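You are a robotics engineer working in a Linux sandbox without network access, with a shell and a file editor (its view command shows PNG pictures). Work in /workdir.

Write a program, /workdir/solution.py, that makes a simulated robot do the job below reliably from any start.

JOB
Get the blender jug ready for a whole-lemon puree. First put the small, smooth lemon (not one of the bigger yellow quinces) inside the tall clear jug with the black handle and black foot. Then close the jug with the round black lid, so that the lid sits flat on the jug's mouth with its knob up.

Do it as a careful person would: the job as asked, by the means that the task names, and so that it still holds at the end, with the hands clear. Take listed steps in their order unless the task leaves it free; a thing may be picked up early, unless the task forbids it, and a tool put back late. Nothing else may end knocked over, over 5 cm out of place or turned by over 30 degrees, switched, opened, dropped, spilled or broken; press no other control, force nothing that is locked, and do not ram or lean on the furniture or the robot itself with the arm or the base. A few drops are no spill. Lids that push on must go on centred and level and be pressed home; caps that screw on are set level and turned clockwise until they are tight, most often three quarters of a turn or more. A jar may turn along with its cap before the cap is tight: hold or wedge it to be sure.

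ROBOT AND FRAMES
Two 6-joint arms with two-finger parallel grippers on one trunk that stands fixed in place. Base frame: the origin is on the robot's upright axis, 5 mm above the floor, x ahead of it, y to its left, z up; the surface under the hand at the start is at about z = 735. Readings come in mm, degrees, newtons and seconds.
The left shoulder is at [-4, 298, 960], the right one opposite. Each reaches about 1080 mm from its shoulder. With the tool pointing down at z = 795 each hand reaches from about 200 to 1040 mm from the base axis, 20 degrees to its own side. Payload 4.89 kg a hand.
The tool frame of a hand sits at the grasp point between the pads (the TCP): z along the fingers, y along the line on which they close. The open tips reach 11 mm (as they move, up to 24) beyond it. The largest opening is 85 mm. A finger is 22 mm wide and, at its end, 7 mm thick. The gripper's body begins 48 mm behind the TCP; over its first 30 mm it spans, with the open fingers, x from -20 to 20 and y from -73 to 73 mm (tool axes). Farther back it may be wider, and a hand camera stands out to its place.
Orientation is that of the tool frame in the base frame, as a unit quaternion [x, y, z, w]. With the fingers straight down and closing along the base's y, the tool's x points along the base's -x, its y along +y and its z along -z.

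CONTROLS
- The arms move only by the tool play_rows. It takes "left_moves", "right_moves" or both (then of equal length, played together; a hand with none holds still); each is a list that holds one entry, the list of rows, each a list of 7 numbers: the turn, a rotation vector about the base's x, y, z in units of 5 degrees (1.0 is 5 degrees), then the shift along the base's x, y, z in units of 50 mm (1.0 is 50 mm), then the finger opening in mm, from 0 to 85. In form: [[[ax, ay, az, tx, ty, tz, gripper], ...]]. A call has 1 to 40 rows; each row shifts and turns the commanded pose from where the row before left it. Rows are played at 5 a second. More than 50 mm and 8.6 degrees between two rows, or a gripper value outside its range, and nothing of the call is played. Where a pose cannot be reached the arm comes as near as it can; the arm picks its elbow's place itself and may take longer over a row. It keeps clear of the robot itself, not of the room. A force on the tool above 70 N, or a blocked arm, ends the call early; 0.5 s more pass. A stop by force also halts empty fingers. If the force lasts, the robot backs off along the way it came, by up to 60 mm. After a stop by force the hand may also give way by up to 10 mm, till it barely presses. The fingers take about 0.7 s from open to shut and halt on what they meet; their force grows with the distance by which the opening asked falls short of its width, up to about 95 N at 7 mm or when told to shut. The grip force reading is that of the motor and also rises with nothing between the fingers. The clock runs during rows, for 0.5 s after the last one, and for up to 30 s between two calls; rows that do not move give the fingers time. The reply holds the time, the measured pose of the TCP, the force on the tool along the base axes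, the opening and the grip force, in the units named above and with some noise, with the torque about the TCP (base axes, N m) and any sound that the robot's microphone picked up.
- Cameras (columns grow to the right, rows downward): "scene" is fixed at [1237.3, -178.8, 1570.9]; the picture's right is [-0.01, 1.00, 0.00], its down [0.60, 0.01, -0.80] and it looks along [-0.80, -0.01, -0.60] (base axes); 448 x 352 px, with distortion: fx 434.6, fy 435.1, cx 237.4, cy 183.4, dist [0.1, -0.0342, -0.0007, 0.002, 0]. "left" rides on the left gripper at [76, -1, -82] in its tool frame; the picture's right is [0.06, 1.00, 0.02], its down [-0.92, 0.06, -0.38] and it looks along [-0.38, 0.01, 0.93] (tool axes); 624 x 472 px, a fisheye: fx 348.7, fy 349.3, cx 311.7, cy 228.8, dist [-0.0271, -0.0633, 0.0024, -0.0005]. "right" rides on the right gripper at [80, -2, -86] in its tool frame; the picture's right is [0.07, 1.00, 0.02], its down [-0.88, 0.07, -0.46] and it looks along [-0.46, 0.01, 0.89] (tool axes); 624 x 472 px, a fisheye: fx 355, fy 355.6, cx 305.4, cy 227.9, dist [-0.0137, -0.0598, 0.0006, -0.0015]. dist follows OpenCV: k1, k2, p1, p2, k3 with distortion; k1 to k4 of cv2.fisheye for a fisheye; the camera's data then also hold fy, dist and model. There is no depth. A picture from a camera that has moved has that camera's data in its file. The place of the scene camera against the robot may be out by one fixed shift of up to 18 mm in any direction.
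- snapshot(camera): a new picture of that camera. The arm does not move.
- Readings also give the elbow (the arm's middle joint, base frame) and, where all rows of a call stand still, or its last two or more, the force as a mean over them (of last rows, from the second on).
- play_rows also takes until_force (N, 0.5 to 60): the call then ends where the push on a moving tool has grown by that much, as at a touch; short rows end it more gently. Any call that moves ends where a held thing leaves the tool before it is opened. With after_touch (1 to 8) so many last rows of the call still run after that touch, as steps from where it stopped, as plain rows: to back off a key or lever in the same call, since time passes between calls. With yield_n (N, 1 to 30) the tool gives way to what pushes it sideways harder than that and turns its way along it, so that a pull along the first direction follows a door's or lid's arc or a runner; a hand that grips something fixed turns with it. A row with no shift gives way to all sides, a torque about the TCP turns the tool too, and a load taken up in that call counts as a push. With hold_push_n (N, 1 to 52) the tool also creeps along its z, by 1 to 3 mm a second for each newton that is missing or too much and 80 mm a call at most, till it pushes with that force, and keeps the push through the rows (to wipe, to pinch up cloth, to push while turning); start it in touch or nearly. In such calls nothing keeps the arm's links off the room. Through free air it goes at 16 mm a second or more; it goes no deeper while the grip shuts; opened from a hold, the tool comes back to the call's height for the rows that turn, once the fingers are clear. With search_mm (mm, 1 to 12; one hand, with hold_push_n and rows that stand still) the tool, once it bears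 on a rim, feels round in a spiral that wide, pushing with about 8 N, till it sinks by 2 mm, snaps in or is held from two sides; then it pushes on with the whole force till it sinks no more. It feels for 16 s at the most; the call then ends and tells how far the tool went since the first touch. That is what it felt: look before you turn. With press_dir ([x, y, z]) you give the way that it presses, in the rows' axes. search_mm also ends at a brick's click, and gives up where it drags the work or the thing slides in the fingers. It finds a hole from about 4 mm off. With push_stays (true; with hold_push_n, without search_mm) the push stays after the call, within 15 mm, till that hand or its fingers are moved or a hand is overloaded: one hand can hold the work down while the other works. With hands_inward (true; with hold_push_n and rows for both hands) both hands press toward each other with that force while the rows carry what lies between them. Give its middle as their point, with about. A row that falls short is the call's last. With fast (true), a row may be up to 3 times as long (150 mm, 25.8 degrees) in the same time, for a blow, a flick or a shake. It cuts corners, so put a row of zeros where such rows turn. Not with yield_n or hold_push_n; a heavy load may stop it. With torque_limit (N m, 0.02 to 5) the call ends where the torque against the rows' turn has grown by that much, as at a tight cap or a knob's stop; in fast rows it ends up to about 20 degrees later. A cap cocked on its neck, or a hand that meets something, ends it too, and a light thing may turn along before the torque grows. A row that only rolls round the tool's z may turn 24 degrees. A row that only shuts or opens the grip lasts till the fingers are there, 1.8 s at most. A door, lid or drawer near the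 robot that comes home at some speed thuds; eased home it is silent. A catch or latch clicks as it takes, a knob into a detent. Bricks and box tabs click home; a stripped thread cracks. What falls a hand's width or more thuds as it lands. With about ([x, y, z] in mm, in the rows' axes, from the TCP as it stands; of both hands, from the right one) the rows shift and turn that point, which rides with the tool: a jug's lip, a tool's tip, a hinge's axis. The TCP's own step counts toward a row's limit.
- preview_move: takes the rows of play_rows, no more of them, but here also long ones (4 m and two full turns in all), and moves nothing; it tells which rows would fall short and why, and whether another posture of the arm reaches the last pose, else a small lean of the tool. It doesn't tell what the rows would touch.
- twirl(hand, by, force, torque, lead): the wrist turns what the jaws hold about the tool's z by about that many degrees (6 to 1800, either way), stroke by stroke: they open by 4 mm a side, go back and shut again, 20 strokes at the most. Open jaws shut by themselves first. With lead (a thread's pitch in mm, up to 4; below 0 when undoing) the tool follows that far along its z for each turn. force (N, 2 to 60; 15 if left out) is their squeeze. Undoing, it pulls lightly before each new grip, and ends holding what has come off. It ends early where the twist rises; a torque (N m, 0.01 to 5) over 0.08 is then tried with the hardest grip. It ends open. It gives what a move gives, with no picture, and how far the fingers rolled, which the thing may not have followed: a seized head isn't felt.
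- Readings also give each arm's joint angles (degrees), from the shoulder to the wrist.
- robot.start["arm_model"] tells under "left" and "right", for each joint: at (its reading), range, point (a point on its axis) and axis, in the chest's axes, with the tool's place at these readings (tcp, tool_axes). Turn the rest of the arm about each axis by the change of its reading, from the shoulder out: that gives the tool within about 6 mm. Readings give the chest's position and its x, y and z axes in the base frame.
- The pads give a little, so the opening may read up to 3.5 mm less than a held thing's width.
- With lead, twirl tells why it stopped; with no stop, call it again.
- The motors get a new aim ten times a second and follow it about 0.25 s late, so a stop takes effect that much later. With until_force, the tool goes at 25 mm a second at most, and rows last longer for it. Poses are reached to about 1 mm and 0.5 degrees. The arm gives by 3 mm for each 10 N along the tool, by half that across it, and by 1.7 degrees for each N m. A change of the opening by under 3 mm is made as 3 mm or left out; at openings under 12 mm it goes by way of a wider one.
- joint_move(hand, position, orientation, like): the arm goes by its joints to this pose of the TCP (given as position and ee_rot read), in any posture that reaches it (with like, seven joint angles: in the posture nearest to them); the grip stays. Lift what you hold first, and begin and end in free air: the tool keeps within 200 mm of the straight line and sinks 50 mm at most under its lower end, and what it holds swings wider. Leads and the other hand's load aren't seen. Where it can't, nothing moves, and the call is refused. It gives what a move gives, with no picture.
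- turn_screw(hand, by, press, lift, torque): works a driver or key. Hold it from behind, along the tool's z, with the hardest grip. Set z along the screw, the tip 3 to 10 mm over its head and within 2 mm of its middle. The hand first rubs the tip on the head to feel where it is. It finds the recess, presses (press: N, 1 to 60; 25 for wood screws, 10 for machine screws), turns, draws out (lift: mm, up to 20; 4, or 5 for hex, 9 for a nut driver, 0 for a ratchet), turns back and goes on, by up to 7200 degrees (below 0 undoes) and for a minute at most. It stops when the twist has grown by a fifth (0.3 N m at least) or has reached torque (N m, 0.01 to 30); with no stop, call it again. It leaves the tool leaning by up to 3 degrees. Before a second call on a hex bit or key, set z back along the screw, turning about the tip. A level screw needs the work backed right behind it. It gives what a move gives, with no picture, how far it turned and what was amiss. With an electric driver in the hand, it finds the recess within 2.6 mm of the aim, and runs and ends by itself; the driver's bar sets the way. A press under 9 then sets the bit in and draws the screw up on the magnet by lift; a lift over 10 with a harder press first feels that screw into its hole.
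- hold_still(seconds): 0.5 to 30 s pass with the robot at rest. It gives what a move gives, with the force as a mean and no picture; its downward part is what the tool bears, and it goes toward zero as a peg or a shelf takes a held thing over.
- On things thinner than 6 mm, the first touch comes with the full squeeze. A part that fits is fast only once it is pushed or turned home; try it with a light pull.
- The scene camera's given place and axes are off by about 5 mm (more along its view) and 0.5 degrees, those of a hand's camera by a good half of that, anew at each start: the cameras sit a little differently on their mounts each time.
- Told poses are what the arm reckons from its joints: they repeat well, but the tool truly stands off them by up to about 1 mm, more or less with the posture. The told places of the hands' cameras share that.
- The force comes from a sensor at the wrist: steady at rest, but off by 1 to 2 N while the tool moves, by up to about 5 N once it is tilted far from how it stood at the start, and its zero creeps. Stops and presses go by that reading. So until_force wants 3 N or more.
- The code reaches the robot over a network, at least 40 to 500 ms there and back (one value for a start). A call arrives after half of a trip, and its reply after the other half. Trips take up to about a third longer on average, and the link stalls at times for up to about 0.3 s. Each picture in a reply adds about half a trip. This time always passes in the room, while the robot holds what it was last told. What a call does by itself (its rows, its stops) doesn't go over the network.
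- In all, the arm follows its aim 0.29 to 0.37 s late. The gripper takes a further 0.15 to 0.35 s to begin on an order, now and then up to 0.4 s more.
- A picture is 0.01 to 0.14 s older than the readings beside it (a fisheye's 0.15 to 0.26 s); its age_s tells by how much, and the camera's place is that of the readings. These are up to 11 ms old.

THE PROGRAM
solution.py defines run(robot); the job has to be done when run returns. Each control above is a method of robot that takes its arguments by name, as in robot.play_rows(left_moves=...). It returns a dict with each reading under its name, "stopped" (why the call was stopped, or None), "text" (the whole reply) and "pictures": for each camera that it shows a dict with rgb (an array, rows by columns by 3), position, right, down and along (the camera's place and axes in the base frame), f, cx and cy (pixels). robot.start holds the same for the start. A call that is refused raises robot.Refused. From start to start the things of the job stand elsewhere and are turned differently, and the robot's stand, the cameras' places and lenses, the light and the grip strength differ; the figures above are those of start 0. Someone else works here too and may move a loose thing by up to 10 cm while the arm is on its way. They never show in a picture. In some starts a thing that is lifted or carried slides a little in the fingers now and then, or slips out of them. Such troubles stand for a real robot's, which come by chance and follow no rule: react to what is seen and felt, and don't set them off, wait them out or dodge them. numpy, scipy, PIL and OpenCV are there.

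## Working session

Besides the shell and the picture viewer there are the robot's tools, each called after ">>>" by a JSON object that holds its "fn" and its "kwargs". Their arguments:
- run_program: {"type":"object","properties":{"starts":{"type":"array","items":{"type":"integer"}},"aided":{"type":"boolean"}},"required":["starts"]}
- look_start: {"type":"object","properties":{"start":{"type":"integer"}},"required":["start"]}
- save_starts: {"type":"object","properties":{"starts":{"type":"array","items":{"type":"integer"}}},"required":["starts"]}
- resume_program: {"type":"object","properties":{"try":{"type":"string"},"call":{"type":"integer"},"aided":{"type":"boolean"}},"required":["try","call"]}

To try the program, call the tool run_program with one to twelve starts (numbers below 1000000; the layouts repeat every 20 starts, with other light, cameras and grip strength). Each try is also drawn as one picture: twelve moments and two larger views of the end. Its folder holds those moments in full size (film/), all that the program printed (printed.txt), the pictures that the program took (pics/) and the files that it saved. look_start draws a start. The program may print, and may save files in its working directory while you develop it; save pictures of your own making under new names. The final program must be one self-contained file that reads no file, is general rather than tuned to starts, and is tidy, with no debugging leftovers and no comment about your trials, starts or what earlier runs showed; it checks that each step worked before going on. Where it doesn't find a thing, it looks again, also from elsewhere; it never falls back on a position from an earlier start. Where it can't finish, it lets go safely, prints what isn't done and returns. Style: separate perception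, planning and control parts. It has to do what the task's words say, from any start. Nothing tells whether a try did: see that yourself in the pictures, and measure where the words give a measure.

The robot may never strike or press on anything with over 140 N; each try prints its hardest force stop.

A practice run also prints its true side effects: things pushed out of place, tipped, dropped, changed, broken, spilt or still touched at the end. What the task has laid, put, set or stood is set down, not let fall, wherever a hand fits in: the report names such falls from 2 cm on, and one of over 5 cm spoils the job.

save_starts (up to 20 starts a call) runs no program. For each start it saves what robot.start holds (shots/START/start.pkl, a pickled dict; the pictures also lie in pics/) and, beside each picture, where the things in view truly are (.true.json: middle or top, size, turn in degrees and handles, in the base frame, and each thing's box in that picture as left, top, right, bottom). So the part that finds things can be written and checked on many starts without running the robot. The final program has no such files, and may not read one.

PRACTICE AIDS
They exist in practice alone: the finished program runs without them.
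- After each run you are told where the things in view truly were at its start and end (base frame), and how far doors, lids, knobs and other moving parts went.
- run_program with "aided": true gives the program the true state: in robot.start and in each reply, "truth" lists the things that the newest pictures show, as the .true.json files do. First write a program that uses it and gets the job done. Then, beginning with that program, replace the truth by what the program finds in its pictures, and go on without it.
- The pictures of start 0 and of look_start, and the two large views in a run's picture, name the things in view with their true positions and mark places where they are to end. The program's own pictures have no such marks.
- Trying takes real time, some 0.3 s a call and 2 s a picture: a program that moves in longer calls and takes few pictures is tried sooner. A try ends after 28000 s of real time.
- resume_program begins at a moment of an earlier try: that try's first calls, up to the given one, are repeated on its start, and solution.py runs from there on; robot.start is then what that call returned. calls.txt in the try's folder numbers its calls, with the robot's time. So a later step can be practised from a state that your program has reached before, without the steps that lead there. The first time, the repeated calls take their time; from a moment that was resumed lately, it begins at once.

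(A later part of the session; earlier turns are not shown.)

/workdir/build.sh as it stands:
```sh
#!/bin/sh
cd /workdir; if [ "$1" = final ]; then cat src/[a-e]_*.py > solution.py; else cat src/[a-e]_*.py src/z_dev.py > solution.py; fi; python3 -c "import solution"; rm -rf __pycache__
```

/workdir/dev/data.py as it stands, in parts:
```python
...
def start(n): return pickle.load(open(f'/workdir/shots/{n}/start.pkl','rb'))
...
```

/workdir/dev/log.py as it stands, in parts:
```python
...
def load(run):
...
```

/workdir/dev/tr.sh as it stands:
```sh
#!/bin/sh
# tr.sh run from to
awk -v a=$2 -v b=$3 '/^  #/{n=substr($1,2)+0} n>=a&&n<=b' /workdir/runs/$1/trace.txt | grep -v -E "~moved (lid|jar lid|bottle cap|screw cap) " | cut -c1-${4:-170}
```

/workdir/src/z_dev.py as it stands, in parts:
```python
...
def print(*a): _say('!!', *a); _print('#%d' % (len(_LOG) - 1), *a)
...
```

>>> {"fn": "run_program", "kwargs": {"starts": [200,201,202,203,204,205,206,207,208,209]}}

```text
start 200: the program ran to its end; ended at 227 s after 120 calls; force stops 0; side effects: none; picture: runs/020_start200/film.png
truly, at the start (base frame, mm): lemon middle [665.0, -492.0, 767.0], turned -96.0 degrees; blender jug middle [466.0, -4.0, 845.0], turned -96.0 degrees; blender lid middle [393.0, 223.0, 756.0], turned -179.0 degrees; lid middle [695.0, 121.0, 1016.0], turned 66.0 degrees; olive oil bottle middle [695.0, 121.0, 879.0], turned 66.0 degrees; jar lid middle [564.0, 335.0, 856.0], turned -56.0 degrees; pink rose middle [355.0, -311.0, 810.0], turned -97.0 degrees; evening primrose flower middle [382.0, -349.0, 808.0], turned -95.0 degrees; mallow flower middle [414.0, -336.0, 796.0], turned -97.0 degrees; red rose middle [332.0, -346.0, 813.0], turned -96.0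 degrees
truly, at the end (base frame, mm): lemon middle [449.0, 10.0, 796.0], turned -27.0 degrees; blender jug middle [465.0, -4.0, 845.0], turned -96.0 degrees; blender lid middle [468.0, 21.0, 962.0], turned 179.0 degrees; open primrose flower middle [329.0, -495.0, 828.0], turned -96.0 degrees; mixing beaker middle [325.0, -490.0, 827.0], turned -159.0 degrees; peppermint sprig middle [318.0, -486.0, 814.0], turned -96.0 degrees; jar lid middle [564.0, 335.0, 856.0], turned -56.0 degrees; evening primrose flower middle [382.0, -349.0, 808.0], turned -95.0 degrees; red rose middle [332.0, -346.0, 813.0], turned -96.0 degrees; mortar middle [414.0, 517.0, 780.0], turned -90.0 degrees; pink rose middle [355.0, -311.0, 810.0], turned -97.0 degrees; mallow flower middle [414.0, -336.0, 796.0], turned -97.0 degrees; white yarrow sprig middle [345.0, -414.0, 784.0], turned -94.0 degrees; rosebud sprig middle [392.0, -415.0, 783.0], turned -94.0 degrees; marigold sprig middle [372.0, -413.0, 781.0], turned -95.0 degrees; lemon balm sprig middle [410.0, -384.0, 783.0], turned -95.0 degrees
truly, parts that move: lid safety pin slides from 0 (shut) to 5 (open) mm: -0 at the start, -0 to -0 on the way, -0 at the end; spray button slides from 0 (shut) to 5 (open) mm: -0 at the start, -0 to -0 on the way, -0 at the end
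Trouble: the lid has moved.
Done: the lemon is in the jug and the lid sits flat on its mouth.

start 201: the program ran to its end; ended at 213 s after 102 calls; force stops 0; side effects: none; picture: runs/020_start201/film.png
truly, at the start (base frame, mm): lemon middle [983.0, -331.0, 759.0], turned -93.0 degrees; blender jug middle [904.0, 205.0, 834.0], turned 178.0 degrees; blender lid middle [668.0, 297.0, 748.0], turned 174.0 degrees; soap dispenser pump middle [704.0, 492.0, 882.0], slid to -0.0 (shut 0.0, open 13.0); jar lid middle [672.0, 41.0, 845.0], turned -157.0 degrees
truly, at the end (base frame, mm): lemon middle [954.0, 192.0, 786.0], turned 124.0 degrees; blender jug middle [904.0, 205.0, 834.0], turned 178.0 degrees; blender lid middle [930.0, 203.0, 949.0], turned 171.0 degrees; soap dispenser pump middle [704.0, 492.0, 882.0], slid to -0.0 (shut 0.0, open 13.0)
truly, parts that move: soap dispenser pump slides from 0 (shut) to 13 (open) mm: -0 at the start, -0 to -0 on the way, -0 at the end; lid safety pin slides from 0 (shut) to 5 (open) mm: -0 at the start, -0 to 3.9 on the way, 3.9 at the end; spray button slides from 0 (shut) to 5 (open) mm: -0 at the start, -0 to -0 on the way, -0 at the end
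Done: the lemon is in the jug and the lid sits flat on its mouth.

start 202: the program ran to its end; ended at 336 s after 190 calls; force stops 1, the hardest at 70 N; side effects: none; picture: runs/020_start202/film.png
truly, at the start (base frame, mm): lemon middle [723.0, -491.0, 785.0], turned -94.0 degrees; blender jug middle [528.0, 10.0, 862.0], turned 173.0 degrees; blender lid middle [411.0, 326.0, 774.0], turned -61.0 degrees; body lotion pump bottle pump middle [756.0, 110.0, 957.0], slid to -0.0 (shut 0.0, open 13.0); pink rose middle [406.0, -326.0, 828.0], turned -94.0 degrees; evening primrose flower middle [435.0, -363.0, 826.0], turned -92.0 degrees; mallow flower middle [466.0, -348.0, 813.0], turned -94.0 degrees; red rose middle [385.0, -363.0, 831.0], turned -94.0 degrees
truly, at the end (base frame, mm): lemon middle [573.0, 22.0, 814.0], turned -11.0 degrees; blender jug middle [529.0, 10.0, 862.0], turned 173.0 degrees; blender lid middle [555.0, 7.0, 979.0], turned -85.0 degrees; open primrose flower middle [390.0, -511.0, 845.0], turned -94.0 degrees; mixing beaker middle [386.0, -506.0, 844.0], turned -156.0 degrees; peppermint sprig middle [378.0, -503.0, 832.0], turned -94.0 degrees; red rose middle [385.0, -363.0, 831.0], turned -94.0 degrees; evening primrose flower middle [435.0, -363.0, 826.0], turned -92.0 degrees; pink rose middle [406.0, -326.0, 828.0], turned -94.0 degrees; mortar middle [433.0, 514.0, 799.0], turned -102.0 degrees; white yarrow sprig middle [401.0, -429.0, 802.0], turned -91.0 degrees; mallow flower middle [466.0, -348.0, 813.0], turned -94.0 degrees; bunch of leaves middle [386.0, -506.0, 783.0], turned -94.0 degrees; pink yarrow sprig middle [382.0, -410.0, 792.0], turned -94.0 degrees; marigold sprig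 middle [428.0, -427.0, 798.0], turned -92.0 degrees; rosebud sprig middle [448.0, -428.0, 801.0], turned -91.0 degrees
truly, parts that move: body lotion pump bottle pump slides from 0 (shut) to 13 (open) mm: -0 at the start, -0 to -0 on the way, -0 at the end; lid safety pin slides from 0 (shut) to 5 (open) mm: -0 at the start, -0 to -0 on the way, -0 at the end
Trouble: the lid has moved.
Trouble: the left hand has lost what it held.
Trouble: the left hand has lost what it held.
Done: the lemon is in the jug and the lid sits flat on its mouth.

start 203: the program ran to its end; ended at 221 s after 102 calls; force stops 0; side effects: none; picture: runs/020_start203/film.png
truly, at the start (base frame, mm): lemon middle [681.0, -338.0, 741.0], turned -93.0 degrees; blender jug middle [479.0, 75.0, 809.0], turned -93.0 degrees; blender lid middle [491.0, 273.0, 732.0], turned -165.0 degrees; mallow flower middle [453.0, -217.0, 766.0], turned -92.0 degrees; pink rose middle [401.0, -198.0, 781.0], turned -93.0 degrees; evening primrose flower middle [426.0, -231.0, 777.0], turned -91.0 degrees; red rose middle [383.0, -231.0, 783.0], turned -93.0 degrees; oval grater middle [545.0, -194.0, 734.0], turned -105.0 degrees; mint sprig middle [459.0, -225.0, 751.0], turned -93.0 degrees; measuring jug middle [698.0, 333.0, 786.0], turned 100.0 degrees; crumpled tissue middle [644.0, -214.0, 742.0]; thyme sprig middle [475.0, -256.0, 746.0], turned -92.0 degrees; lemon balm sprig middle [453.0, -259.0, 755.0], turned -92.0 degrees; short yarrow sprig middle [395.0, -220.0, 747.0], turned -93.0 degrees; wilted primrose flower middle [427.0, -292.0, 761.0], turned -104.0 degrees; chopping board middle [586.0, -161.0, 719.0], turned -86.0 degrees
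truly, at the end (base frame, mm): lemon middle [457.0, 102.0, 767.0], turned 48.0 degrees; blender jug middle [478.0, 75.0, 809.0], turned -92.0 degrees; blender lid middle [480.0, 98.0, 912.0], turned -173.0 degrees; wooden spoon middle [408.0, -662.0, 869.0], turned 26.0 degrees; open primrose flower middle [389.0, -361.0, 794.0], turned -93.0 degrees; wide cooking pot middle [435.0, -639.0, 819.0], turned -93.0 degrees; mixing beaker middle [385.0, -357.0, 793.0], turned -155.0 degrees; peppermint sprig middle [379.0, -353.0, 783.0], turned -93.0 degrees; mortar middle [465.0, 514.0, 760.0], turned -83.0 degrees; jar lid middle [420.0, 633.0, 759.0], turned -113.0 degrees; screw cap middle [648.0, 516.0, 828.0], turned -70.0 degrees; lid middle [491.0, 679.0, 786.0], turned -36.0 degrees; spray button middle [599.0, -608.0, 804.0], slid to -0.0 (shut 0.0, open 5.0); salve jar middle [420.0, 633.0, 737.0], turned -113.0 degrees; red rose middle [383.0, -231.0, 783.0], turned -93.0 degrees; white yarrow sprig middle [398.0, -289.0, 756.0], turned -90.0 degrees
truly, parts that move: lid safety pin slides from 0 (shut) to 5 (open) mm: -0 at the start, -0 to -0 on the way, -0 at the end; spray button slides from 0 (shut) to 5 (open) mm: -0 at the start, -0 to -0 on the way, -0 at the end
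Done: the lemon is in the jug and the lid sits flat on its mouth.

start 204: the program ran to its end; ended at 254 s after 119 calls; force stops 0; side effects: none; picture: runs/020_start204/film.png
truly, at the start (base frame, mm): lemon middle [790.0, -366.0, 856.0], turned -90.0 degrees; blender jug middle [513.0, 110.0, 934.0], turned -2.0 degrees; blender lid middle [459.0, 385.0, 845.0], turned 179.0 degrees; pink rose middle [463.0, -221.0, 901.0], turned -90.0 degrees; red rose middle [444.0, -259.0, 904.0], turned -90.0 degrees; evening primrose flower middle [494.0, -256.0, 897.0], turned -89.0 degrees
truly, at the end (base frame, mm): lemon middle [475.0, 89.0, 887.0], turned 18.0 degrees; blender jug middle [513.0, 109.0, 934.0], turned -2.0 degrees; blender lid middle [486.0, 110.0, 1051.0], turned 159.0 degrees; open primrose flower middle [458.0, -407.0, 917.0], turned -90.0 degrees; mixing beaker middle [454.0, -403.0, 916.0], turned -152.0 degrees; peppermint sprig middle [446.0, -399.0, 903.0], turned -90.0 degrees; wooden spoon middle [496.0, -749.0, 1001.0], turned 28.0 degrees; mortar middle [452.0, 606.0, 874.0], turned -100.0 degrees; red rose middle [444.0, -259.0, 904.0], turned -90.0 degrees
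truly, parts that move: body lotion pump bottle pump slides from 0 (shut) to 14 (open) mm: -0 at the start, -0 to -0 on the way, -0 at the end; spray button slides from 0 (shut) to 5 (open) mm: -0 at the start, -0 to -0 on the way, -0 at the end; lid safety pin slides from 0 (shut) to 5 (open) mm: -0 at the start, -0 to -0 on the way, -0 at the end
Trouble: the lid has moved.
Done: the lemon is in the jug and the lid sits flat on its mouth.

start 205: the program ran to its end; ended at 238 s after 129 calls; force stops 0; side effects: none; picture: runs/020_start205/film.png
truly, at the start (base frame, mm): lemon middle [781.0, -448.0, 767.0], turned -91.0 degrees; blender jug middle [541.0, 14.0, 844.0], turned -91.0 degrees; blender lid middle [467.0, 221.0, 756.0], turned 57.0 degrees; pink rose middle [460.0, -298.0, 810.0], turned -91.0 degrees; evening primrose flower middle [490.0, -333.0, 807.0], turned -89.0 degrees; mallow flower middle [520.0, -319.0, 795.0], turned -90.0 degrees; red rose middle [440.0, -335.0, 812.0], turned -91.0 degrees; mint sprig middle [528.0, -327.0, 776.0], turned -93.0 degrees; short yarrow sprig middle [454.0, -323.0, 773.0], turned -91.0 degrees; clover sprig middle [457.0, -341.0, 766.0], turned -91.0 degrees; thyme sprig middle [546.0, -362.0, 771.0], turned -90.0 degrees; wilted primrose flower middle [493.0, -403.0, 789.0], turned -101.0 degrees; lemon balm sprig middle [521.0, -366.0, 782.0], turned -90.0 degrees; pink yarrow sprig middle [440.0, -383.0, 774.0], turned -91.0 degrees; rose petal middle [539.0, -251.0, 742.0], turned -91.0 degrees; white yarrow sprig middle [459.0, -400.0, 783.0], turned -89.0 degrees
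truly, at the end (base frame, mm): lemon middle [518.0, 31.0, 795.0], turned -168.0 degrees; blender jug middle [541.0, 14.0, 844.0], turned -91.0 degrees; blender lid middle [541.0, 40.0, 960.0], turned 49.0 degrees; open primrose flower middle [451.0, -482.0, 827.0], turned -91.0 degrees; peppermint sprig middle [439.0, -474.0, 813.0], turned -91.0 degrees; mixing beaker middle [447.0, -478.0, 826.0], turned -154.0 degrees; red rose middle [440.0, -335.0, 812.0], turned -91.0 degrees; mortar middle [459.0, 524.0, 780.0], turned -59.0 degrees; evening primrose flower middle [490.0, -333.0, 807.0], turned -89.0 degrees; pink rose middle [460.0, -298.0, 810.0], turned -91.0 degrees; white yarrow sprig middle [459.0, -400.0, 783.0], turned -89.0 degrees; pink yarrow sprig middle [440.0, -383.0, 774.0], turned -91.0 degrees; marigold sprig middle [485.0, -398.0, 780.0], turned -90.0 degrees; rosebud sprig middle [505.0, -397.0, 782.0], turned -88.0 degrees; mallow flower middle [520.0, -319.0, 795.0], turned -90.0 degrees; rosemary sprig middle [509.0, -393.0, 774.0], turned -90.0 degrees
truly, parts that move: lid safety pin slides from 0 (shut) to 5 (open) mm: -0 at the start, -0 to -0 on the way, -0 at the end; spray button slides from 0 (shut) to 5 (open) mm: -0 at the start, -0 to -0 on the way, -0 at the end
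Trouble: the right arm was stopped in row 1 (right hand): the held thing left the tool; the commanded pose is now the measured one.
Trouble: the right hand has lost what it held.
Done: the lemon is in the jug and the lid sits flat on its mouth.

start 206: the program ran to its end; ended at 178 s after 89 calls; force stops 0; side effects: none; picture: runs/020_start206/film.png
truly, at the start (base frame, mm): lemon middle [684.0, -425.0, 805.0], turned -95.0 degrees; blender jug middle [484.0, 92.0, 880.0], turned 156.0 degrees; blender lid middle [466.0, 347.0, 794.0], turned 25.0 degrees; screw cap middle [702.0, 134.0, 910.0], turned 20.0 degrees
truly, at the end (base frame, mm): lemon middle [485.0, 71.0, 834.0], turned 32.0 degrees; blender jug middle [484.0, 92.0, 880.0], turned 156.0 degrees; blender lid middle [507.0, 80.0, 992.0], turned -2.0 degrees; open primrose flower middle [363.0, -439.0, 864.0], turned -94.0 degrees; mixing beaker middle [359.0, -434.0, 862.0], turned -157.0 degrees; peppermint sprig middle [352.0, -431.0, 850.0], turned -94.0 degrees; wooden spoon middle [373.0, -770.0, 944.0], turned 24.0 degrees; mortar middle [470.0, 541.0, 822.0], turned -115.0 degrees; red rose middle [361.0, -296.0, 851.0], turned -94.0 degrees; bunch of leaves middle [359.0, -434.0, 803.0], turned -94.0 degrees; evening primrose flower middle [409.0, -297.0, 844.0], turned -93.0 degrees; white yarrow sprig middle [375.0, -360.0, 821.0], turned -93.0 degrees; marigold sprig middle [401.0, -359.0, 818.0], turned -93.0 degrees; rosebud sprig middle [420.0, -360.0, 820.0], turned -92.0 degrees; pink rose middle [382.0, -261.0, 848.0], turned -95.0 degrees; lid middle [520.0, 668.0, 853.0], turned -97.0 degrees
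truly, parts that move: lid safety pin slides from 0 (shut) to 5 (open) mm: -0 at the start, -0 to -0 on the way, -0 at the end; spray button slides from 0 (shut) to 6 (open) mm: -0 at the start, -0 to -0 on the way, -0 at the end
Done: the lemon is in the jug and the lid sits flat on its mouth.

start 207: the program ran to its end; ended at 239 s after 120 calls; force stops 0; side effects: none; picture: runs/020_start207/film.png
truly, at the start (base frame, mm): lemon middle [680.0, -399.0, 707.0], turned -92.0 degrees; blender jug middle [464.0, 53.0, 778.0], turned -5.0 degrees; blender lid middle [383.0, 275.0, 697.0], turned -17.0 degrees; lid middle [676.0, 85.0, 939.0], turned -138.0 degrees; olive oil bottle middle [676.0, 85.0, 812.0], turned -138.0 degrees; measuring jug middle [675.0, 286.0, 748.0], turned 99.0 degrees; screw cap middle [740.0, 420.0, 798.0], turned -100.0 degrees; evening primrose flower middle [415.0, -291.0, 744.0], turned -90.0 degrees; pink rose middle [388.0, -258.0, 747.0], turned -92.0 degrees; mallow flower middle [443.0, -277.0, 733.0], turned -92.0 degrees; red rose middle [370.0, -292.0, 749.0], turned -92.0 degrees; mint sprig middle [450.0, -286.0, 716.0], turned -93.0 degrees; thyme sprig middle [466.0, -318.0, 711.0], turned -91.0 degrees; lemon balm sprig middle [443.0, -321.0, 721.0], turned -91.0 degrees; short yarrow sprig middle [382.0, -281.0, 713.0], turned -92.0 degrees; clover sprig middle [385.0, -297.0, 707.0], turned -92.0 degrees
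truly, at the end (base frame, mm): lemon middle [418.0, 63.0, 733.0], turned 1.0 degrees; blender jug middle [464.0, 52.0, 778.0], turned -5.0 degrees; blender lid middle [439.0, 54.0, 884.0], turned -34.0 degrees; open primrose flower middle [378.0, -427.0, 762.0], turned -92.0 degrees; mixing beaker middle [374.0, -423.0, 761.0], turned -154.0 degrees; peppermint sprig middle [367.0, -419.0, 750.0], turned -92.0 degrees; wooden spoon middle [401.0, -738.0, 831.0], turned 26.0 degrees; mortar middle [403.0, 459.0, 720.0], turned -87.0 degrees; bunch of leaves middle [374.0, -423.0, 705.0], turned -92.0 degrees; jar lid middle [436.0, 606.0, 721.0], turned -79.0 degrees; red rose middle [370.0, -292.0, 749.0], turned -92.0 degrees; evening primrose flower middle [415.0, -291.0, 744.0], turned -90.0 degrees; wide cooking pot middle [429.0, -714.0, 784.0], turned -92.0 degrees; lid middle [503.0, 647.0, 747.0], turned -108.0 degrees; white yarrow sprig middle [386.0, -352.0, 722.0], turned -90.0 degrees; marigold sprig middle [410.0, -350.0, 720.0], turned -90.0 degrees
truly, parts that move: spray button slides from 0 (shut) to 5 (open) mm: -0 at the start, -0 to -0 on the way, -0 at the end; lid safety pin slides from 0 (shut) to 5 (open) mm: -0 at the start, -0 to -0 on the way, -0 at the end
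Trouble: the lid has moved.
Done: the lemon is in the jug and the lid sits flat on its mouth.

start 208: the program ran to its end; ended at 226 s after 122 calls; force stops 0; side effects: none; picture: runs/020_start208/film.png
truly, at the start (base frame, mm): lemon middle [795.0, -258.0, 739.0], turned -86.0 degrees; blender jug middle [566.0, 184.0, 808.0], turned -16.0 degrees; blender lid middle [516.0, 371.0, 730.0], turned 138.0 degrees; measuring jug middle [727.0, 420.0, 787.0], turned 73.0 degrees; screw cap middle [778.0, 603.0, 833.0], turned -94.0 degrees; lid middle [876.0, 690.0, 983.0], turned -86.0 degrees
truly, at the end (base frame, mm): lemon middle [566.0, 183.0, 765.0], turned 37.0 degrees; blender jug middle [566.0, 184.0, 808.0], turned -16.0 degrees; blender lid middle [544.0, 191.0, 911.0], turned 111.0 degrees; wooden spoon middle [558.0, -613.0, 866.0], turned 32.0 degrees; mortar middle [454.0, 554.0, 754.0], turned -99.0 degrees; open primrose flower middle [505.0, -314.0, 793.0], turned -86.0 degrees; wide cooking pot middle [583.0, -587.0, 818.0], turned -86.0 degrees; mixing beaker middle [501.0, -310.0, 792.0], turned -148.0 degrees; peppermint sprig middle [494.0, -308.0, 781.0], turned -86.0 degrees; jar lid middle [407.0, 698.0, 756.0], turned -103.0 degrees; left heat knob middle [481.0, -670.0, 739.0], turned to 0.0 degrees (shut 0.0, open 130.0); salve jar middle [407.0, 698.0, 735.0], turned -103.0 degrees
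truly, parts that move: left heat knob turns from 0 (shut) to 130 (open) degrees: 0 at the start, 0 to 0 on the way, 0 at the end; spray button slides from 0 (shut) to 5 (open) mm: -0 at the start, -0 to -0 on the way, -0 at the end; lid safety pin slides from 0 (shut) to 5 (open) mm: -0 at the start, -0 to -0 on the way, -0 at the end
Trouble: the lid has moved.
Done: the lemon is in the jug and the lid sits flat on its mouth.

start 209: the program ran to its end; ended at 172 s after 89 calls; force stops 0; side effects: none; picture: runs/020_start209/film.png
truly, at the start (base frame, mm): lemon middle [755.0, -425.0, 828.0], turned -90.0 degrees; blender jug middle [478.0, 61.0, 903.0], turned 24.0 degrees; blender lid middle [482.0, 315.0, 817.0], turned 12.0 degrees; lid safety pin middle [522.0, 81.0, 1003.0], slid to -0.0 (shut 0.0, open 5.0); pink rose middle [440.0, -288.0, 872.0], turned -90.0 degrees; evening primrose flower middle [470.0, -322.0, 867.0], turned -88.0 degrees; red rose middle [422.0, -325.0, 874.0], turned -89.0 degrees; mint sprig middle [506.0, -315.0, 838.0], turned -91.0 degrees; short yarrow sprig middle [435.0, -313.0, 834.0], turned -90.0 degrees; thyme sprig middle [525.0, -348.0, 833.0], turned -89.0 degrees; clover sprig middle [439.0, -330.0, 828.0], turned -90.0 degrees; lemon balm sprig middle [501.0, -352.0, 843.0], turned -89.0 degrees; pink yarrow sprig middle [423.0, -371.0, 835.0], turned -90.0 degrees; white yarrow sprig middle [442.0, -387.0, 844.0], turned -87.0 degrees; open primrose flower middle [437.0, -467.0, 886.0], turned -90.0 degrees; rosemary sprig middle [490.0, -379.0, 836.0], turned -89.0 degrees
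truly, at the end (base frame, mm): lemon middle [432.0, 57.0, 856.0], turned 2.0 degrees; blender jug middle [478.0, 61.0, 903.0], turned 24.0 degrees; blender lid middle [454.0, 51.0, 1015.0], turned -21.0 degrees; open primrose flower middle [437.0, -467.0, 886.0], turned -90.0 degrees; mixing beaker middle [432.0, -463.0, 885.0], turned -152.0 degrees; peppermint sprig middle [425.0, -459.0, 873.0], turned -90.0 degrees; mortar middle [451.0, 527.0, 846.0], turned -143.0 degrees; red rose middle [422.0, -325.0, 874.0], turned -89.0 degrees; screw cap middle [682.0, 461.0, 948.0], turned -135.0 degrees; evening primrose flower middle [470.0, -322.0, 867.0], turned -88.0 degrees; pink rose middle [440.0, -288.0, 872.0], turned -90.0 degrees; wooden spoon middle [475.0, -795.0, 970.0], turned 29.0 degrees; white yarrow sprig middle [442.0, -387.0, 844.0], turned -87.0 degrees; pink yarrow sprig middle [423.0, -371.0, 835.0], turned -90.0 degrees; marigold sprig middle [467.0, -384.0, 841.0], turned -88.0 degrees; rosebud sprig middle [487.0, -383.0, 843.0], turned -88.0 degrees
truly, parts that move: lid safety pin slides from 0 (shut) to 5 (open) mm: -0 at the start, -0 to -0 on the way, -0 at the end; spray button slides from 0 (shut) to 5 (open) mm: -0 at the start, -0 to -0 on the way, -0 at the end
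Done: the lemon is in the jug and the lid sits flat on its mouth.
```

```bash
cd /workdir; cp solution.py v/solution_020.py; ls runs/020_start202 | head; head -5 runs/020_start202/calls.txt | cut -c1-300; grep -n -i -E "stop|force" runs/020_start202/calls.txt | cut -c1-260 | head -30
```

```text
calls.txt
film
film.png
pics
printed.txt
solution.py
1 2.2 s play_rows
2 2.3 s snapshot
3 5.2 s play_rows
4 5.2 s snapshot
5 8.3 s play_rows
```

View /workdir/runs/020_start202/film.png

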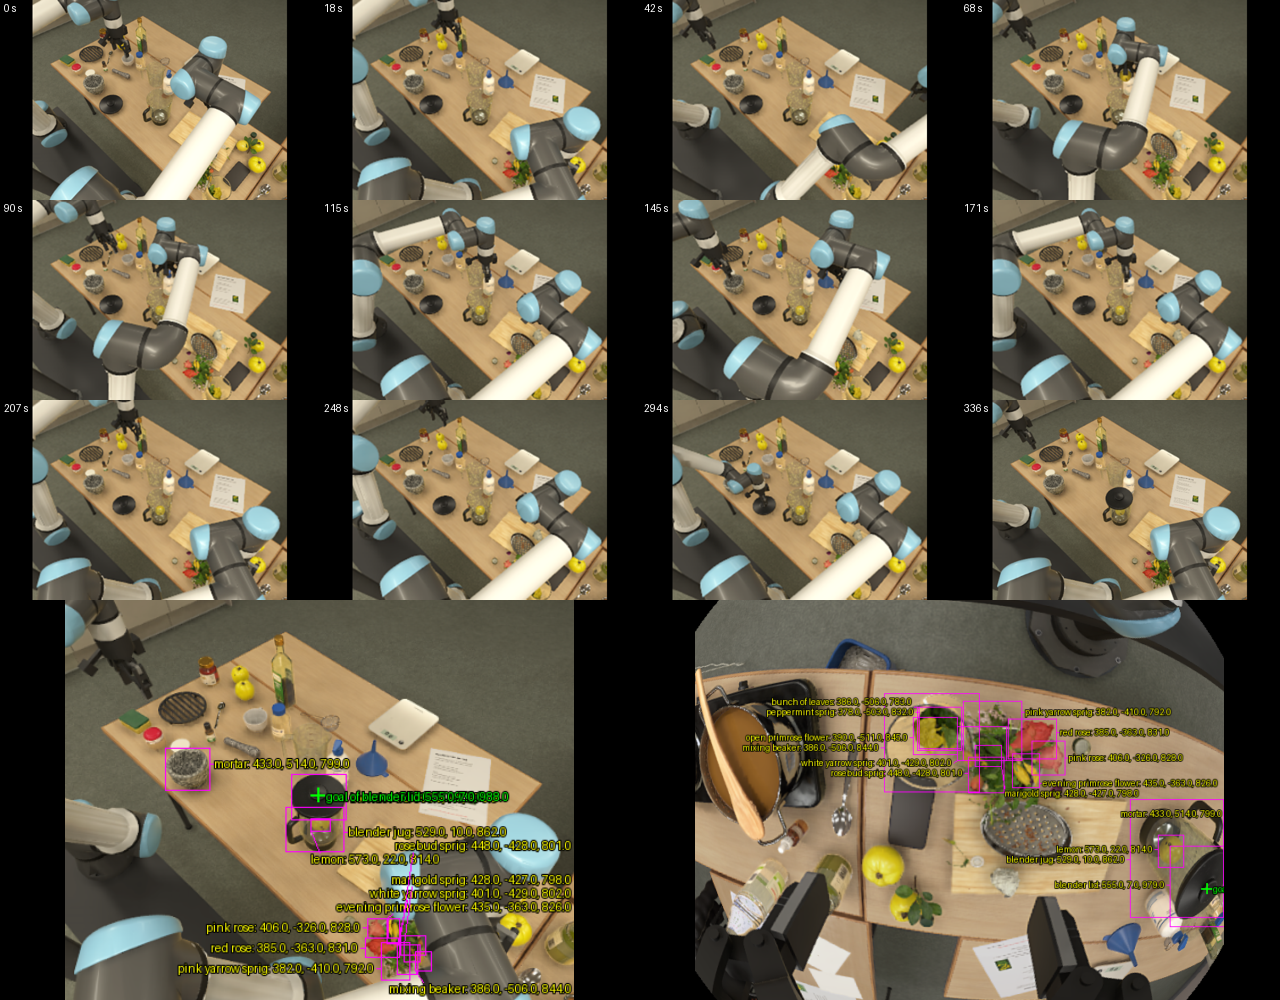

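```bash
cd /workdir; ./build.sh
```

```text
(no output)
```

>>> {"fn": "run_program", "kwargs": {"starts": [202,205], "aided": true}}

```text
start 202: the program ran to its end; ended at 217 s after 120 calls; force stops 0; side effects: none; picture: runs/021_start202/film.png
truly, at the start (base frame, mm): lemon middle [723.0, -491.0, 785.0], turned -94.0 degrees; blender jug middle [528.0, 10.0, 862.0], turned 173.0 degrees; blender lid middle [411.0, 326.0, 774.0], turned -61.0 degrees; body lotion pump bottle pump middle [756.0, 110.0, 957.0], slid to -0.0 (shut 0.0, open 13.0); pink rose middle [406.0, -326.0, 828.0], turned -94.0 degrees; evening primrose flower middle [435.0, -363.0, 826.0], turned -92.0 degrees; mallow flower middle [466.0, -348.0, 813.0], turned -94.0 degrees; red rose middle [385.0, -363.0, 831.0], turned -94.0 degrees
truly, at the end (base frame, mm): lemon middle [562.0, -19.0, 815.0], turned 32.0 degrees; blender jug middle [529.0, 10.0, 862.0], turned 173.0 degrees; blender lid middle [555.0, 7.0, 979.0], turned -85.0 degrees; open primrose flower middle [390.0, -511.0, 845.0], turned -94.0 degrees; mixing beaker middle [386.0, -506.0, 844.0], turned -156.0 degrees; peppermint sprig middle [378.0, -503.0, 832.0], turned -94.0 degrees; red rose middle [385.0, -363.0, 831.0], turned -94.0 degrees; evening primrose flower middle [435.0, -363.0, 826.0], turned -92.0 degrees; pink rose middle [406.0, -326.0, 828.0], turned -94.0 degrees; mortar middle [433.0, 514.0, 799.0], turned -102.0 degrees; white yarrow sprig middle [401.0, -429.0, 802.0], turned -91.0 degrees; bunch of leaves middle [386.0, -506.0, 783.0], turned -94.0 degrees; mallow flower middle [466.0, -348.0, 813.0], turned -94.0 degrees; pink yarrow sprig middle [382.0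, -410.0, 792.0], turned -94.0 degrees; marigold sprig middle [428.0, -427.0, 798.0], turned -92.0 degrees; rosebud sprig middle [448.0, -428.0, 801.0], turned -91.0 degrees
truly, parts that move: body lotion pump bottle pump slides from 0 (shut) to 13 (open) mm: -0 at the start, -0 to -0 on the way, -0 at the end; lid safety pin slides from 0 (shut) to 5 (open) mm: -0 at the start, -0 to -0 on the way, -0 at the end
#63 Trouble: the lid has moved.
#120 Done: the lemon is in the jug and the lid sits flat on its mouth.
cpu 28

start 205: the program ran to its end; ended at 231 s after 128 calls; force stops 0; side effects: none; picture: runs/021_start205/film.png
truly, at the start (base frame, mm): lemon middle [781.0, -448.0, 767.0], turned -91.0 degrees; blender jug middle [541.0, 14.0, 844.0], turned -91.0 degrees; blender lid middle [467.0, 221.0, 756.0], turned 57.0 degrees; pink rose middle [460.0, -298.0, 810.0], turned -91.0 degrees; evening primrose flower middle [490.0, -333.0, 807.0], turned -89.0 degrees; mallow flower middle [520.0, -319.0, 795.0], turned -90.0 degrees; red rose middle [440.0, -335.0, 812.0], turned -91.0 degrees; mint sprig middle [528.0, -327.0, 776.0], turned -93.0 degrees; short yarrow sprig middle [454.0, -323.0, 773.0], turned -91.0 degrees; clover sprig middle [457.0, -341.0, 766.0], turned -91.0 degrees; thyme sprig middle [546.0, -362.0, 771.0], turned -90.0 degrees; wilted primrose flower middle [493.0, -403.0, 789.0], turned -101.0 degrees; lemon balm sprig middle [521.0, -366.0, 782.0], turned -90.0 degrees; pink yarrow sprig middle [440.0, -383.0, 774.0], turned -91.0 degrees; rose petal middle [539.0, -251.0, 742.0], turned -91.0 degrees; white yarrow sprig middle [459.0, -400.0, 783.0], turned -89.0 degrees
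truly, at the end (base frame, mm): lemon middle [560.0, 21.0, 796.0], turned 27.0 degrees; blender jug middle [541.0, 14.0, 844.0], turned -91.0 degrees; blender lid middle [541.0, 40.0, 960.0], turned 37.0 degrees; open primrose flower middle [451.0, -482.0, 827.0], turned -91.0 degrees; peppermint sprig middle [439.0, -474.0, 813.0], turned -91.0 degrees; mixing beaker middle [447.0, -478.0, 826.0], turned -154.0 degrees; red rose middle [440.0, -335.0, 812.0], turned -91.0 degrees; mortar middle [459.0, 524.0, 780.0], turned -59.0 degrees; evening primrose flower middle [490.0, -333.0, 807.0], turned -89.0 degrees; pink rose middle [460.0, -298.0, 810.0], turned -91.0 degrees; white yarrow sprig middle [459.0, -400.0, 783.0], turned -89.0 degrees; pink yarrow sprig middle [440.0, -383.0, 774.0], turned -91.0 degrees; marigold sprig middle [485.0, -398.0, 780.0], turned -90.0 degrees; rosebud sprig middle [505.0, -397.0, 782.0], turned -88.0 degrees; mallow flower middle [520.0, -319.0, 795.0], turned -90.0 degrees; rosemary sprig middle [509.0, -393.0, 774.0], turned -90.0 degrees
truly, parts that move: lid safety pin slides from 0 (shut) to 5 (open) mm: -0 at the start, -0 to -0 on the way, -0 at the end; spray button slides from 0 (shut) to 5 (open) mm: -0 at the start, -0 to -0 on the way, -0 at the end
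#70 Trouble: the left hand has lost what it held.
#128 Done: the lemon is in the jug and the lid sits flat on its mouth.
cpu 28
```

```bash
cd /workdir; python3 - <<'E'
import glob,json,os
L=[l.split() for l in open('runs/020_start202/calls.txt')]
pics=sorted(glob.glob('runs/020_start202/pics/*.json'))[3:]
k=0;t0=0;out=[]
for l in L:
    t=float(l[1]); 
    if l[3]=='snapshot':
        j=json.load(open(pics[k])); out.append('\n%s:%s%s'%(l[0],os.path.basename(pics[k])[:5],[round(x) for x in j['position']])); k+=1
    else: out.append('%s(%.1f)'%(l[0],t-t0))
    t0=t
print(' '.join(out[18:]))
E
dev/tr.sh 021_start202 95 120 150
```

```text
19(2.5) 
20:025_r[749, -497, 1212] 21(3.2) 22(4.1) 
23:029_r[599, -375, 902] 24(4.9) 
25:032_r[638, -412, 818] 26(1.7) 27(1.3) 28(1.6) 
29:036_r[639, -410, 819] 30(2.2) 
31:039_r[626, -400, 843] 32(2.3) 33(7.9) 
34:043_r[541, -46, 1212] 35(2.1) 
36:045_r[495, 8, 1212] 37(5.0) 
38:048_l[437, 340, 1250] 39(2.6) 
40:050_l[437, 340, 1250] 41(4.3) 
42:053_l[437, 340, 1250] 43(1.7) 
44:055_r[490, -46, 1030] 45(2.7) 46(2.5) 
47:059_r[542, -47, 1213] 48(1.9) 
49:061_r[496, 5, 1212] 50(6.9) 51(2.2) 
52:065_l[301, 295, 1209] 53(2.0) 
54:067_l[330, 411, 1209] 55(4.8) 
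56:070_l[501, 3, 1209] 57(1.9) 
58:072_l[547, 57, 1210] 59(5.2) 
60:075_r[432, -325, 1254] 61(1.7) 62(4.6) 
63:079_l[331, 338, 927] 64(1.7) 65(1.7) 66(3.8) 
67:084_l[342, 518, 1315] 68(2.6) 
69:086_l[581, 398, 1315] 70(2.7) 
71:088_l[502, 168, 1316] 72(2.9) 
73:091_l[223, 229, 1315] 74(2.7) 
75:093_r[336, -516, 1317] 76(2.6) 
77:095_r[577, -395, 1319] 78(2.7) 
79:098_r[496, -164, 1318] 80(2.9) 
81:100_r[216, -224, 1318] 82(5.2) 83(2.3) 
84:104_l[348, 236, 1209] 85(2.1) 
86:106_l[395, 348, 1210] 87(4.1) 
88:109_l[500, 6, 1209] 89(1.9) 
90:111_l[546, 59, 1209] 91(5.2) 
92:113_r[432, -324, 1254] 93(1.7) 94(4.4) 
95:117_l[389, 281, 928] 96(1.4) 97(2.5) 98(1.3) 
99:122_l[390, 280, 881] 100(2.6) 101(1.3) 102(1.8) 103(1.2) 104(2.2) 105(3.7) 
106:130_l[261, 199, 1315] 107(2.9) 
108:132_l[542, 258, 1315] 109(2.5) 
110:134_r[256, -195, 1318] 111(2.9) 
112:136_r[537, -256, 1319] 113(4.8) 114(2.5) 
115:140_l[352, 236, 1209] 116(2.1) 
117:142_l[396, 348, 1210] 118(4.1) 
119:144_l[501, 6, 1209] 120(1.8) 
121:146_l[546, 60, 1209] 122(5.3) 
123:149_r[432, -324, 1255] 124(1.7) 125(4.5) 
126:152_l[389, 282, 927] 127(1.4) 128(2.5) 129(1.3) 
130:156_l[391, 279, 880] 131(1.3) 132(1.5) 133(1.2) 134(1.2) 135(2.1) 136(4.2) 
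137:164_l[342, 518, 1315] 138(2.6) 
139:167_l[582, 398, 1316] 140(2.7) 
141:169_l[501, 168, 1315] 142(2.9) 
143:171_l[222, 228, 1316] 144(2.7) 
145:173_r[336, -515, 1318] 146(2.7) 
147:175_r[577, -396, 1318] 148(2.7) 
149:178_r[497, -165, 1319] 150(2.9) 
151:180_r[217, -226, 1318] 152(5.4) 153(2.3) 
154:183_l[349, 235, 1209] 155(2.1) 
156:185_l[395, 347, 1210] 157(4.4) 
158:188_l[500, 7, 1209] 159(1.8) 
160:190_l[545, 59, 1208] 161(5.4) 
162:192_r[432, -323, 1254] 163(1.7) 164(4.4) 
165:195_l[390, 279, 928] 166(1.3) 167(2.7) 168(1.2) 
169:200_l[391, 278, 880] 170(2.4) 171(1.6) 172(7.0) 
173:204_l[493, 58, 1142] 174(1.7) 
175:207_r[432, -323, 1254] 
176:208_l[494, 57, 1116] 177(1.5) 178(2.1) 179(2.2) 180(1.2) 181(2.1) 182(1.4) 183(1.2) 184(2.1) 
185:217_l[465, 23, 1210] 186(1.9) 
187:219_l[523, 92, 1209] 188(4.6) 189(1.6) 190(2.7)
  #95 snap left
track_disc <[433.3 240.6 774.4] r78.4 s1.00 t0.8 err lid [0.3 0.6 0.4]>
  #96 l [433.3 240.2 832.1] F [-0.5, -0.1, 1.1] o 74 74.5 0.0   
  #97 l [433.5 240.2 794.5] F [0.1, -0.4, 1.7] o 74 74.5 0.3 {'until_force': 4} stopped in row 10 (left hand): the force on the tool changed by as muc
  #98 l [433.2 240.  799.6] F [0.1, 0.2, 0.0] o 74 74.5 0.0   
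  #99 snap left
track_disc <[433.6 239.8 774.4] r78.4 s1.00 t0.8 err lid [ 0.6 -0.2  0.4]>
  #100 l [433.1 240.1 799.8] F [-0.7, -1.1, 3.0] o 0 55.1 86.6   
  #101 l [433.7 240.4 831.7] F [-0.2, -0.6, -0.4] o 0 55.1 85.9   
  #102 l [ 556.1    7.8 1061.3] F [0.0, -0.5, 0.0] o 0 54.0 76.8   
  #103 snap left
fit_tilted_lid <[ 556.6    8.1 1035.6] r78.4 s0.96 t1.9 err lid [0.6 1.1 0.6]>
  #104 l [ 555.8    7.7 1031.1] F [-0.3, -0.8, -0.1] o 0 53.6 75.5   
  #105 snap right
looks_unchanged True
  #106 snap left
fit_tilted_lid <[555.1   8.9 999.9] r78.4 s1.00 t0.3 err lid [0.1 0.9 0.9]>
  #107 l [ 556.2    6.8 1030.6] F [-0.7, 0.0, -0.3] o 0 53.6 75.7   
  #108 l [ 556.4    6.6 1011.5] F [-0.6, 0.1, 0.6] o 0 53.6 76.0 {'until_force': 5} stopped in row 6 (left hand): the force on the tool changed by as 
  #109 l [ 555.9    6.9 1010.9] F [-2.8, 1.6, 19.8] o 0 53.6 76.3 {'hold_push_n': 20, 'press_dir': [0, 0, -1]}  
  #110 l [ 555.9    6.9 1010.9] F [-0.9, 0.4, 8.2] o 0 53.6 76.3   
  #111 l [ 555.8    7.  1010.9] F [-0.1, -0.1, 0.7] o 74 74.5 0.0   
  #112 l [ 556.     7.1 1027.2] F [-0.7, -0.2, 0.4] o 74 74.5 0.0   
  #113 l [ 556.6    6.3 1030.5] F [0.2, 0.2, -0.1] o 74 74.5 0.1   
  #114 l [ 526.2  -26.3 1128.8] F [-0.6, -0.2, 0.8] o 74 74.5 0.1   
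  #115 snap left
  #116 l [ 584.2   42.7 1128.7] F [-0.2, -0.2, 0.5] o 74 74.5 0.0   
  #117 snap left
track_disc <[555.    7.7 977.4] r78.4 s0.98 t0.0 err lid [ 0.   0.7 -1.6]>
measure_disc <[554.7   8.5 979.9] r78.2 s0.98 t0.0 err lid [-0.3  1.5  0.9]>
fit_outline <[554.6   8.4 979.9] r78.1 s0.99 t0.4 err lid [-0.4  1.4  0.9]>
sits_flat True
  #118 l [ 379.4  480.2 1203. ] F [0.1, -0.9, 0.0] o 74 74.5 0.1   
  #119 l [ 379.3  480.1 1203. ] F [0.0, -1.1, 0.1] o 85 85.1 0.1   
  #120 r [ 379.7 -479.8 1203.2] F [0.4, 0.1, 0.2] o 85 85.1 0.0   
!! Done: the lemon is in the jug and the lid sits flat on its mouth.
```

```bash
cd /workdir; cat > dev/g3.py <<'E'
import sys,pickle,glob,numpy as np
from scipy.spatial.transform import Rotation as R
np.set_printoptions(precision=1,suppress=True)
for f in sorted(sum((glob.glob(f'/workdir/runs/{p}*/log.pkl') for p in sys.argv[1:]),[])):
    L=pickle.load(open(f,'rb')); run=f.split('/')[-2]
    P=[(i,('right' if 'right_moves' in kw else 'left'),kw,d) for i,(n,kw,d) in enumerate(L) if n=='play_rows']
    for k,(i,h,kw,d) in enumerate(P):
        g=kw[h+'_moves'][0][0][6]
        if g==0 and P[k-1][2][P[k-1][1]+'_moves'][0][0][6]>0 and k+1<len(P):
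            t=[t for t in d.get('truth') or [] if isinstance(t,dict) and t['name']=='blender lid']
            if not t: continue
            top=t[0]['foot_top_z'][1]; r=R.from_quat(d[h+'_ee_rot']); lean=np.degrees(np.arccos(-r.as_matrix()[2,2]))
            lost=next((x[0]-i for x in P[k+1:k+4] if x[3][h+'_finger_force']<2 or x[3][h+'_opening']<25),0)
            print(run,i,'lean %2.0f'%lean,'touch %.1f'%(P[k-2][3][h+'_position'][2]-top),'tcp %.1f'%(d[h+'_position'][2]-top),'Fz %.1f'%(d[h+'_contact_force'][2]-P[k-1][3][h+'_contact_force'][2]),'o',d[h+'_opening'],d[h+'_finger_force'],'dt %.1f'%(d['t']-P[k-1][3]['t']),'->',P[k+1][3][h+'_opening'],P[k+1][3][h+'_finger_force'],'LOST%d'%lost if lost else '')
E
python3 dev/g3.py 016 017 018 019 021; cp solution.py /tmp/dev_solution.py; cat > solution.py <<'E'
def run(robot):
    print(robot.start["text"])
E
```

```text
016_start21 76 lean 13 touch 3.6 tcp 8.6 Fz 0.2 o 54.1 45.4 dt 2.1 -> 54.1 45.1 
016_start25 103 lean  0 touch 0.0 tcp 5.3 Fz 2.7 o 54.8 64.4 dt 2.1 -> 54.8 64.3 
016_start38 104 lean  1 touch -0.2 tcp 5.6 Fz 5.2 o 52.8 42.6 dt 2.7 -> 52.8 42.2 
016_start39 99 lean  0 touch 3.9 tcp 9.1 Fz -0.3 o 47.4 30.7 dt 2.7 -> 47.4 30.7 
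017_start26 73 lean  1 touch 3.5 tcp 6.8 Fz -0.2 o 53.2 24.6 dt 2.5 -> 53.2 24.4 
017_start27 105 lean  9 touch 5.0 tcp 9.2 Fz 0.0 o 49.6 46.9 dt 3.0 -> 49.6 47.7 
017_start29 93 lean  0 touch 1.5 tcp 6.7 Fz 0.0 o 52.7 74.5 dt 3.0 -> 52.7 74.8 
017_start30 99 lean 16 touch 7.4 tcp 12.5 Fz -0.3 o 47.5 78.7 dt 2.3 -> 47.5 78.9 
017_start31 104 lean  0 touch 3.7 tcp 9.1 Fz 0.2 o 50.0 82.3 dt 2.5 -> 50.0 82.7 
017_start32 79 lean  1 touch 3.4 tcp 8.8 Fz -0.2 o 49.1 24.5 dt 2.6 -> 49.1 24.8 
017_start33 67 lean  0 touch 4.6 tcp 10.0 Fz 0.0 o 47.3 66.0 dt 2.3 -> 47.3 65.9 
017_start35 66 lean  1 touch 1.5 tcp 6.6 Fz 0.4 o 53.1 88.0 dt 2.6 -> 53.1 88.0 
017_start36 66 lean  0 touch 1.0 tcp 6.4 Fz 0.1 o 53.0 50.3 dt 2.0 -> 53.0 51.1 
017_start37 126 lean  0 touch 3.3 tcp 8.3 Fz 0.3 o 49.7 56.8 dt 4.0 -> 49.7 57.3 
018_start37 105 lean 16 touch 5.4 tcp 10.6 Fz 0.1 o 49.0 57.2 dt 3.3 -> 49.0 56.9 
018_start40 84 lean  1 touch 0.0 tcp 5.3 Fz 0.7 o 55.7 62.7 dt 2.7 -> 55.7 61.7 
018_start41 80 lean 13 touch 3.3 tcp 8.7 Fz -0.5 o 54.0 81.4 dt 2.5 -> 54.0 81.1 
018_start42 105 lean  1 touch 0.0 tcp 5.4 Fz 4.6 o 54.0 70.4 dt 2.6 -> 54.0 70.4 
018_start44 72 lean  1 touch -0.1 tcp 5.0 Fz 1.9 o 55.1 24.3 dt 2.9 -> 55.1 24.5 
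018_start49 71 lean  0 touch 1.9 tcp 6.9 Fz -0.1 o 52.8 44.2 dt 2.5 -> 52.8 44.1 
018_start53 143 lean  0 touch 4.8 tcp 9.7 Fz 0.8 o 47.2 91.3 dt 3.3 -> 46.8 87.5 
018_start56 71 lean  0 touch 0.7 tcp 5.7 Fz -0.4 o 53.2 29.8 dt 2.3 -> 53.2 30.4 
019_start101 79 lean 13 touch 2.9 tcp 8.3 Fz 0.1 o 54.1 86.7 dt 2.2 -> 54.1 87.0 
019_start121 111 lean 12 touch 4.2 tcp 9.1 Fz 1.1 o 53.2 43.2 dt 2.3 -> 53.2 43.2 
019_start61 81 lean 13 touch 2.7 tcp 8.2 Fz -0.1 o 54.1 70.5 dt 2.1 -> 54.1 70.8 
019_start81 93 lean 13 touch 4.1 tcp 9.2 Fz 0.2 o 53.9 39.5 dt 2.6 -> 42.7 0.1 LOST1
019_start81 133 lean 13 touch 3.6 tcp 8.8 Fz -0.3 o 53.9 39.1 dt 2.2 -> 42.7 0.0 LOST1
019_start81 164 lean 13 touch 3.7 tcp 9.0 Fz 0.0 o 53.9 39.8 dt 2.2 -> 53.5 37.8 
021_start202 100 lean  1 touch 0.5 tcp 5.8 Fz 3.0 o 55.1 86.6 dt 2.0 -> 55.1 85.9 
021_start205 68 lean  0 touch 2.5 tcp 5.9 Fz 6.6 o 54.9 26.7 dt 2.4 -> 44.0 0.0 LOST1
021_start205 108 lean  0 touch 0.6 tcp 6.1 Fz 0.2 o 54.9 26.7 dt 2.0 -> 54.9 25.5 
```

>>> {"fn": "resume_program", "kwargs": {"try": "020_start202", "call": 131, "aided": true}}

```text
start 202: the program ran to its end; ended at 235 s after 0 calls; force stops 1, the hardest at 70 N; side effects: blender lid is still touched; picture: runs/022_start202/film.png
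truly, at the start (base frame, mm): lemon middle [723.0, -491.0, 785.0], turned -94.0 degrees; blender jug middle [528.0, 10.0, 862.0], turned 173.0 degrees; blender lid middle [411.0, 326.0, 774.0], turned -61.0 degrees; body lotion pump bottle pump middle [756.0, 110.0, 957.0], slid to -0.0 (shut 0.0, open 13.0); pink rose middle [406.0, -326.0, 828.0], turned -94.0 degrees; evening primrose flower middle [435.0, -363.0, 826.0], turned -92.0 degrees; mallow flower middle [466.0, -348.0, 813.0], turned -94.0 degrees; red rose middle [385.0, -363.0, 831.0], turned -94.0 degrees
truly, at the end (base frame, mm): lemon middle [573.0, 22.0, 814.0], turned -11.0 degrees; blender jug middle [529.0, 10.0, 862.0], turned 173.0 degrees; blender lid middle [465.0, 254.0, 774.0], turned -65.0 degrees; mortar middle [433.0, 514.0, 799.0], turned -102.0 degrees; pestle middle [648.0, 494.0, 774.0], turned -78.0 degrees; measuring jug middle [763.0, 256.0, 828.0], turned 127.0 degrees; body lotion pump bottle middle [766.0, 113.0, 844.0], turned 20.0 degrees; body lotion pump bottle pump middle [756.0, 110.0, 957.0], slid to -0.0 (shut 0.0, open 13.0); pink rose middle [406.0, -326.0, 828.0], turned -94.0 degrees; evening primrose flower middle [435.0, -363.0, 826.0], turned -92.0 degrees; mallow flower middle [466.0, -348.0, 813.0], turned -94.0 degrees; red rose middle [385.0, -363.0, 831.0], turned -94.0 degrees; jar lid middle [484.0, 638.0, 801.0], turned -151.0 degrees; salve jar middle [484.0, 638.0, 778.0], turned -151.0 degrees; stock bottle middle [806.0, 438.0, 823.0], turned -74.0 degrees; mint sprig middle [473.0, -358.0, 794.0], turned -95.0 degrees
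truly, parts that move: body lotion pump bottle pump slides from 0 (shut) to 13 (open) mm: -0 at the start, -0 to -0 on the way, -0 at the end
t: 235.3
left_position: [465.5, 254.6, 800.2]
left_ee_rot: [0.174, 0.985, 0.003, 0.001]
left_contact_force: [-0.8, -0.5, 0.8]
left_mean force: [-0.2, -0.16, 1.73]
left_torque: [0.03, -0.16, 0.01]
left_opening: 53.6
left_finger_force: 89.0
left_joint angles: [4.6, 14.3, 0.0, 133.0, 147.4, 90.4, -15.4]
left_elbow: [163.9, 405.0, 1371.8]
right_position: [515.6, -301.1, 1174.1]
right_ee_rot: [0.002, 0.986, 0.164, 0.001]
right_contact_force: [0.3, -0.3, -0.4]
right_mean force: [0.19, -0.38, -0.23]
right_torque: [0.06, 0.05, 0.0]
right_opening: 85.1
right_finger_force: 0.0
right_joint angles: [-12.0, -7.3, 0.0, 93.2, 82.0, 71.5, -12.4]
right_elbow: [7.9, -402.0, 1382.2]
left joints allow a turn about the tool's z of: [160.0, -190.0]
chest position: [-0.2, -0.1, 960.0]
chest axes: [[1.0, 0.0, 0.0], [0.0, 1.0, 0.0], [0.0, 0.0, 1.0]]
stops so far: 1, the hardest at 70 N
stopped in row 1 (left hand): the force on the tool passed its limit at 70 N (the readings are from after the stop); the commanded pose is now the measured one
```

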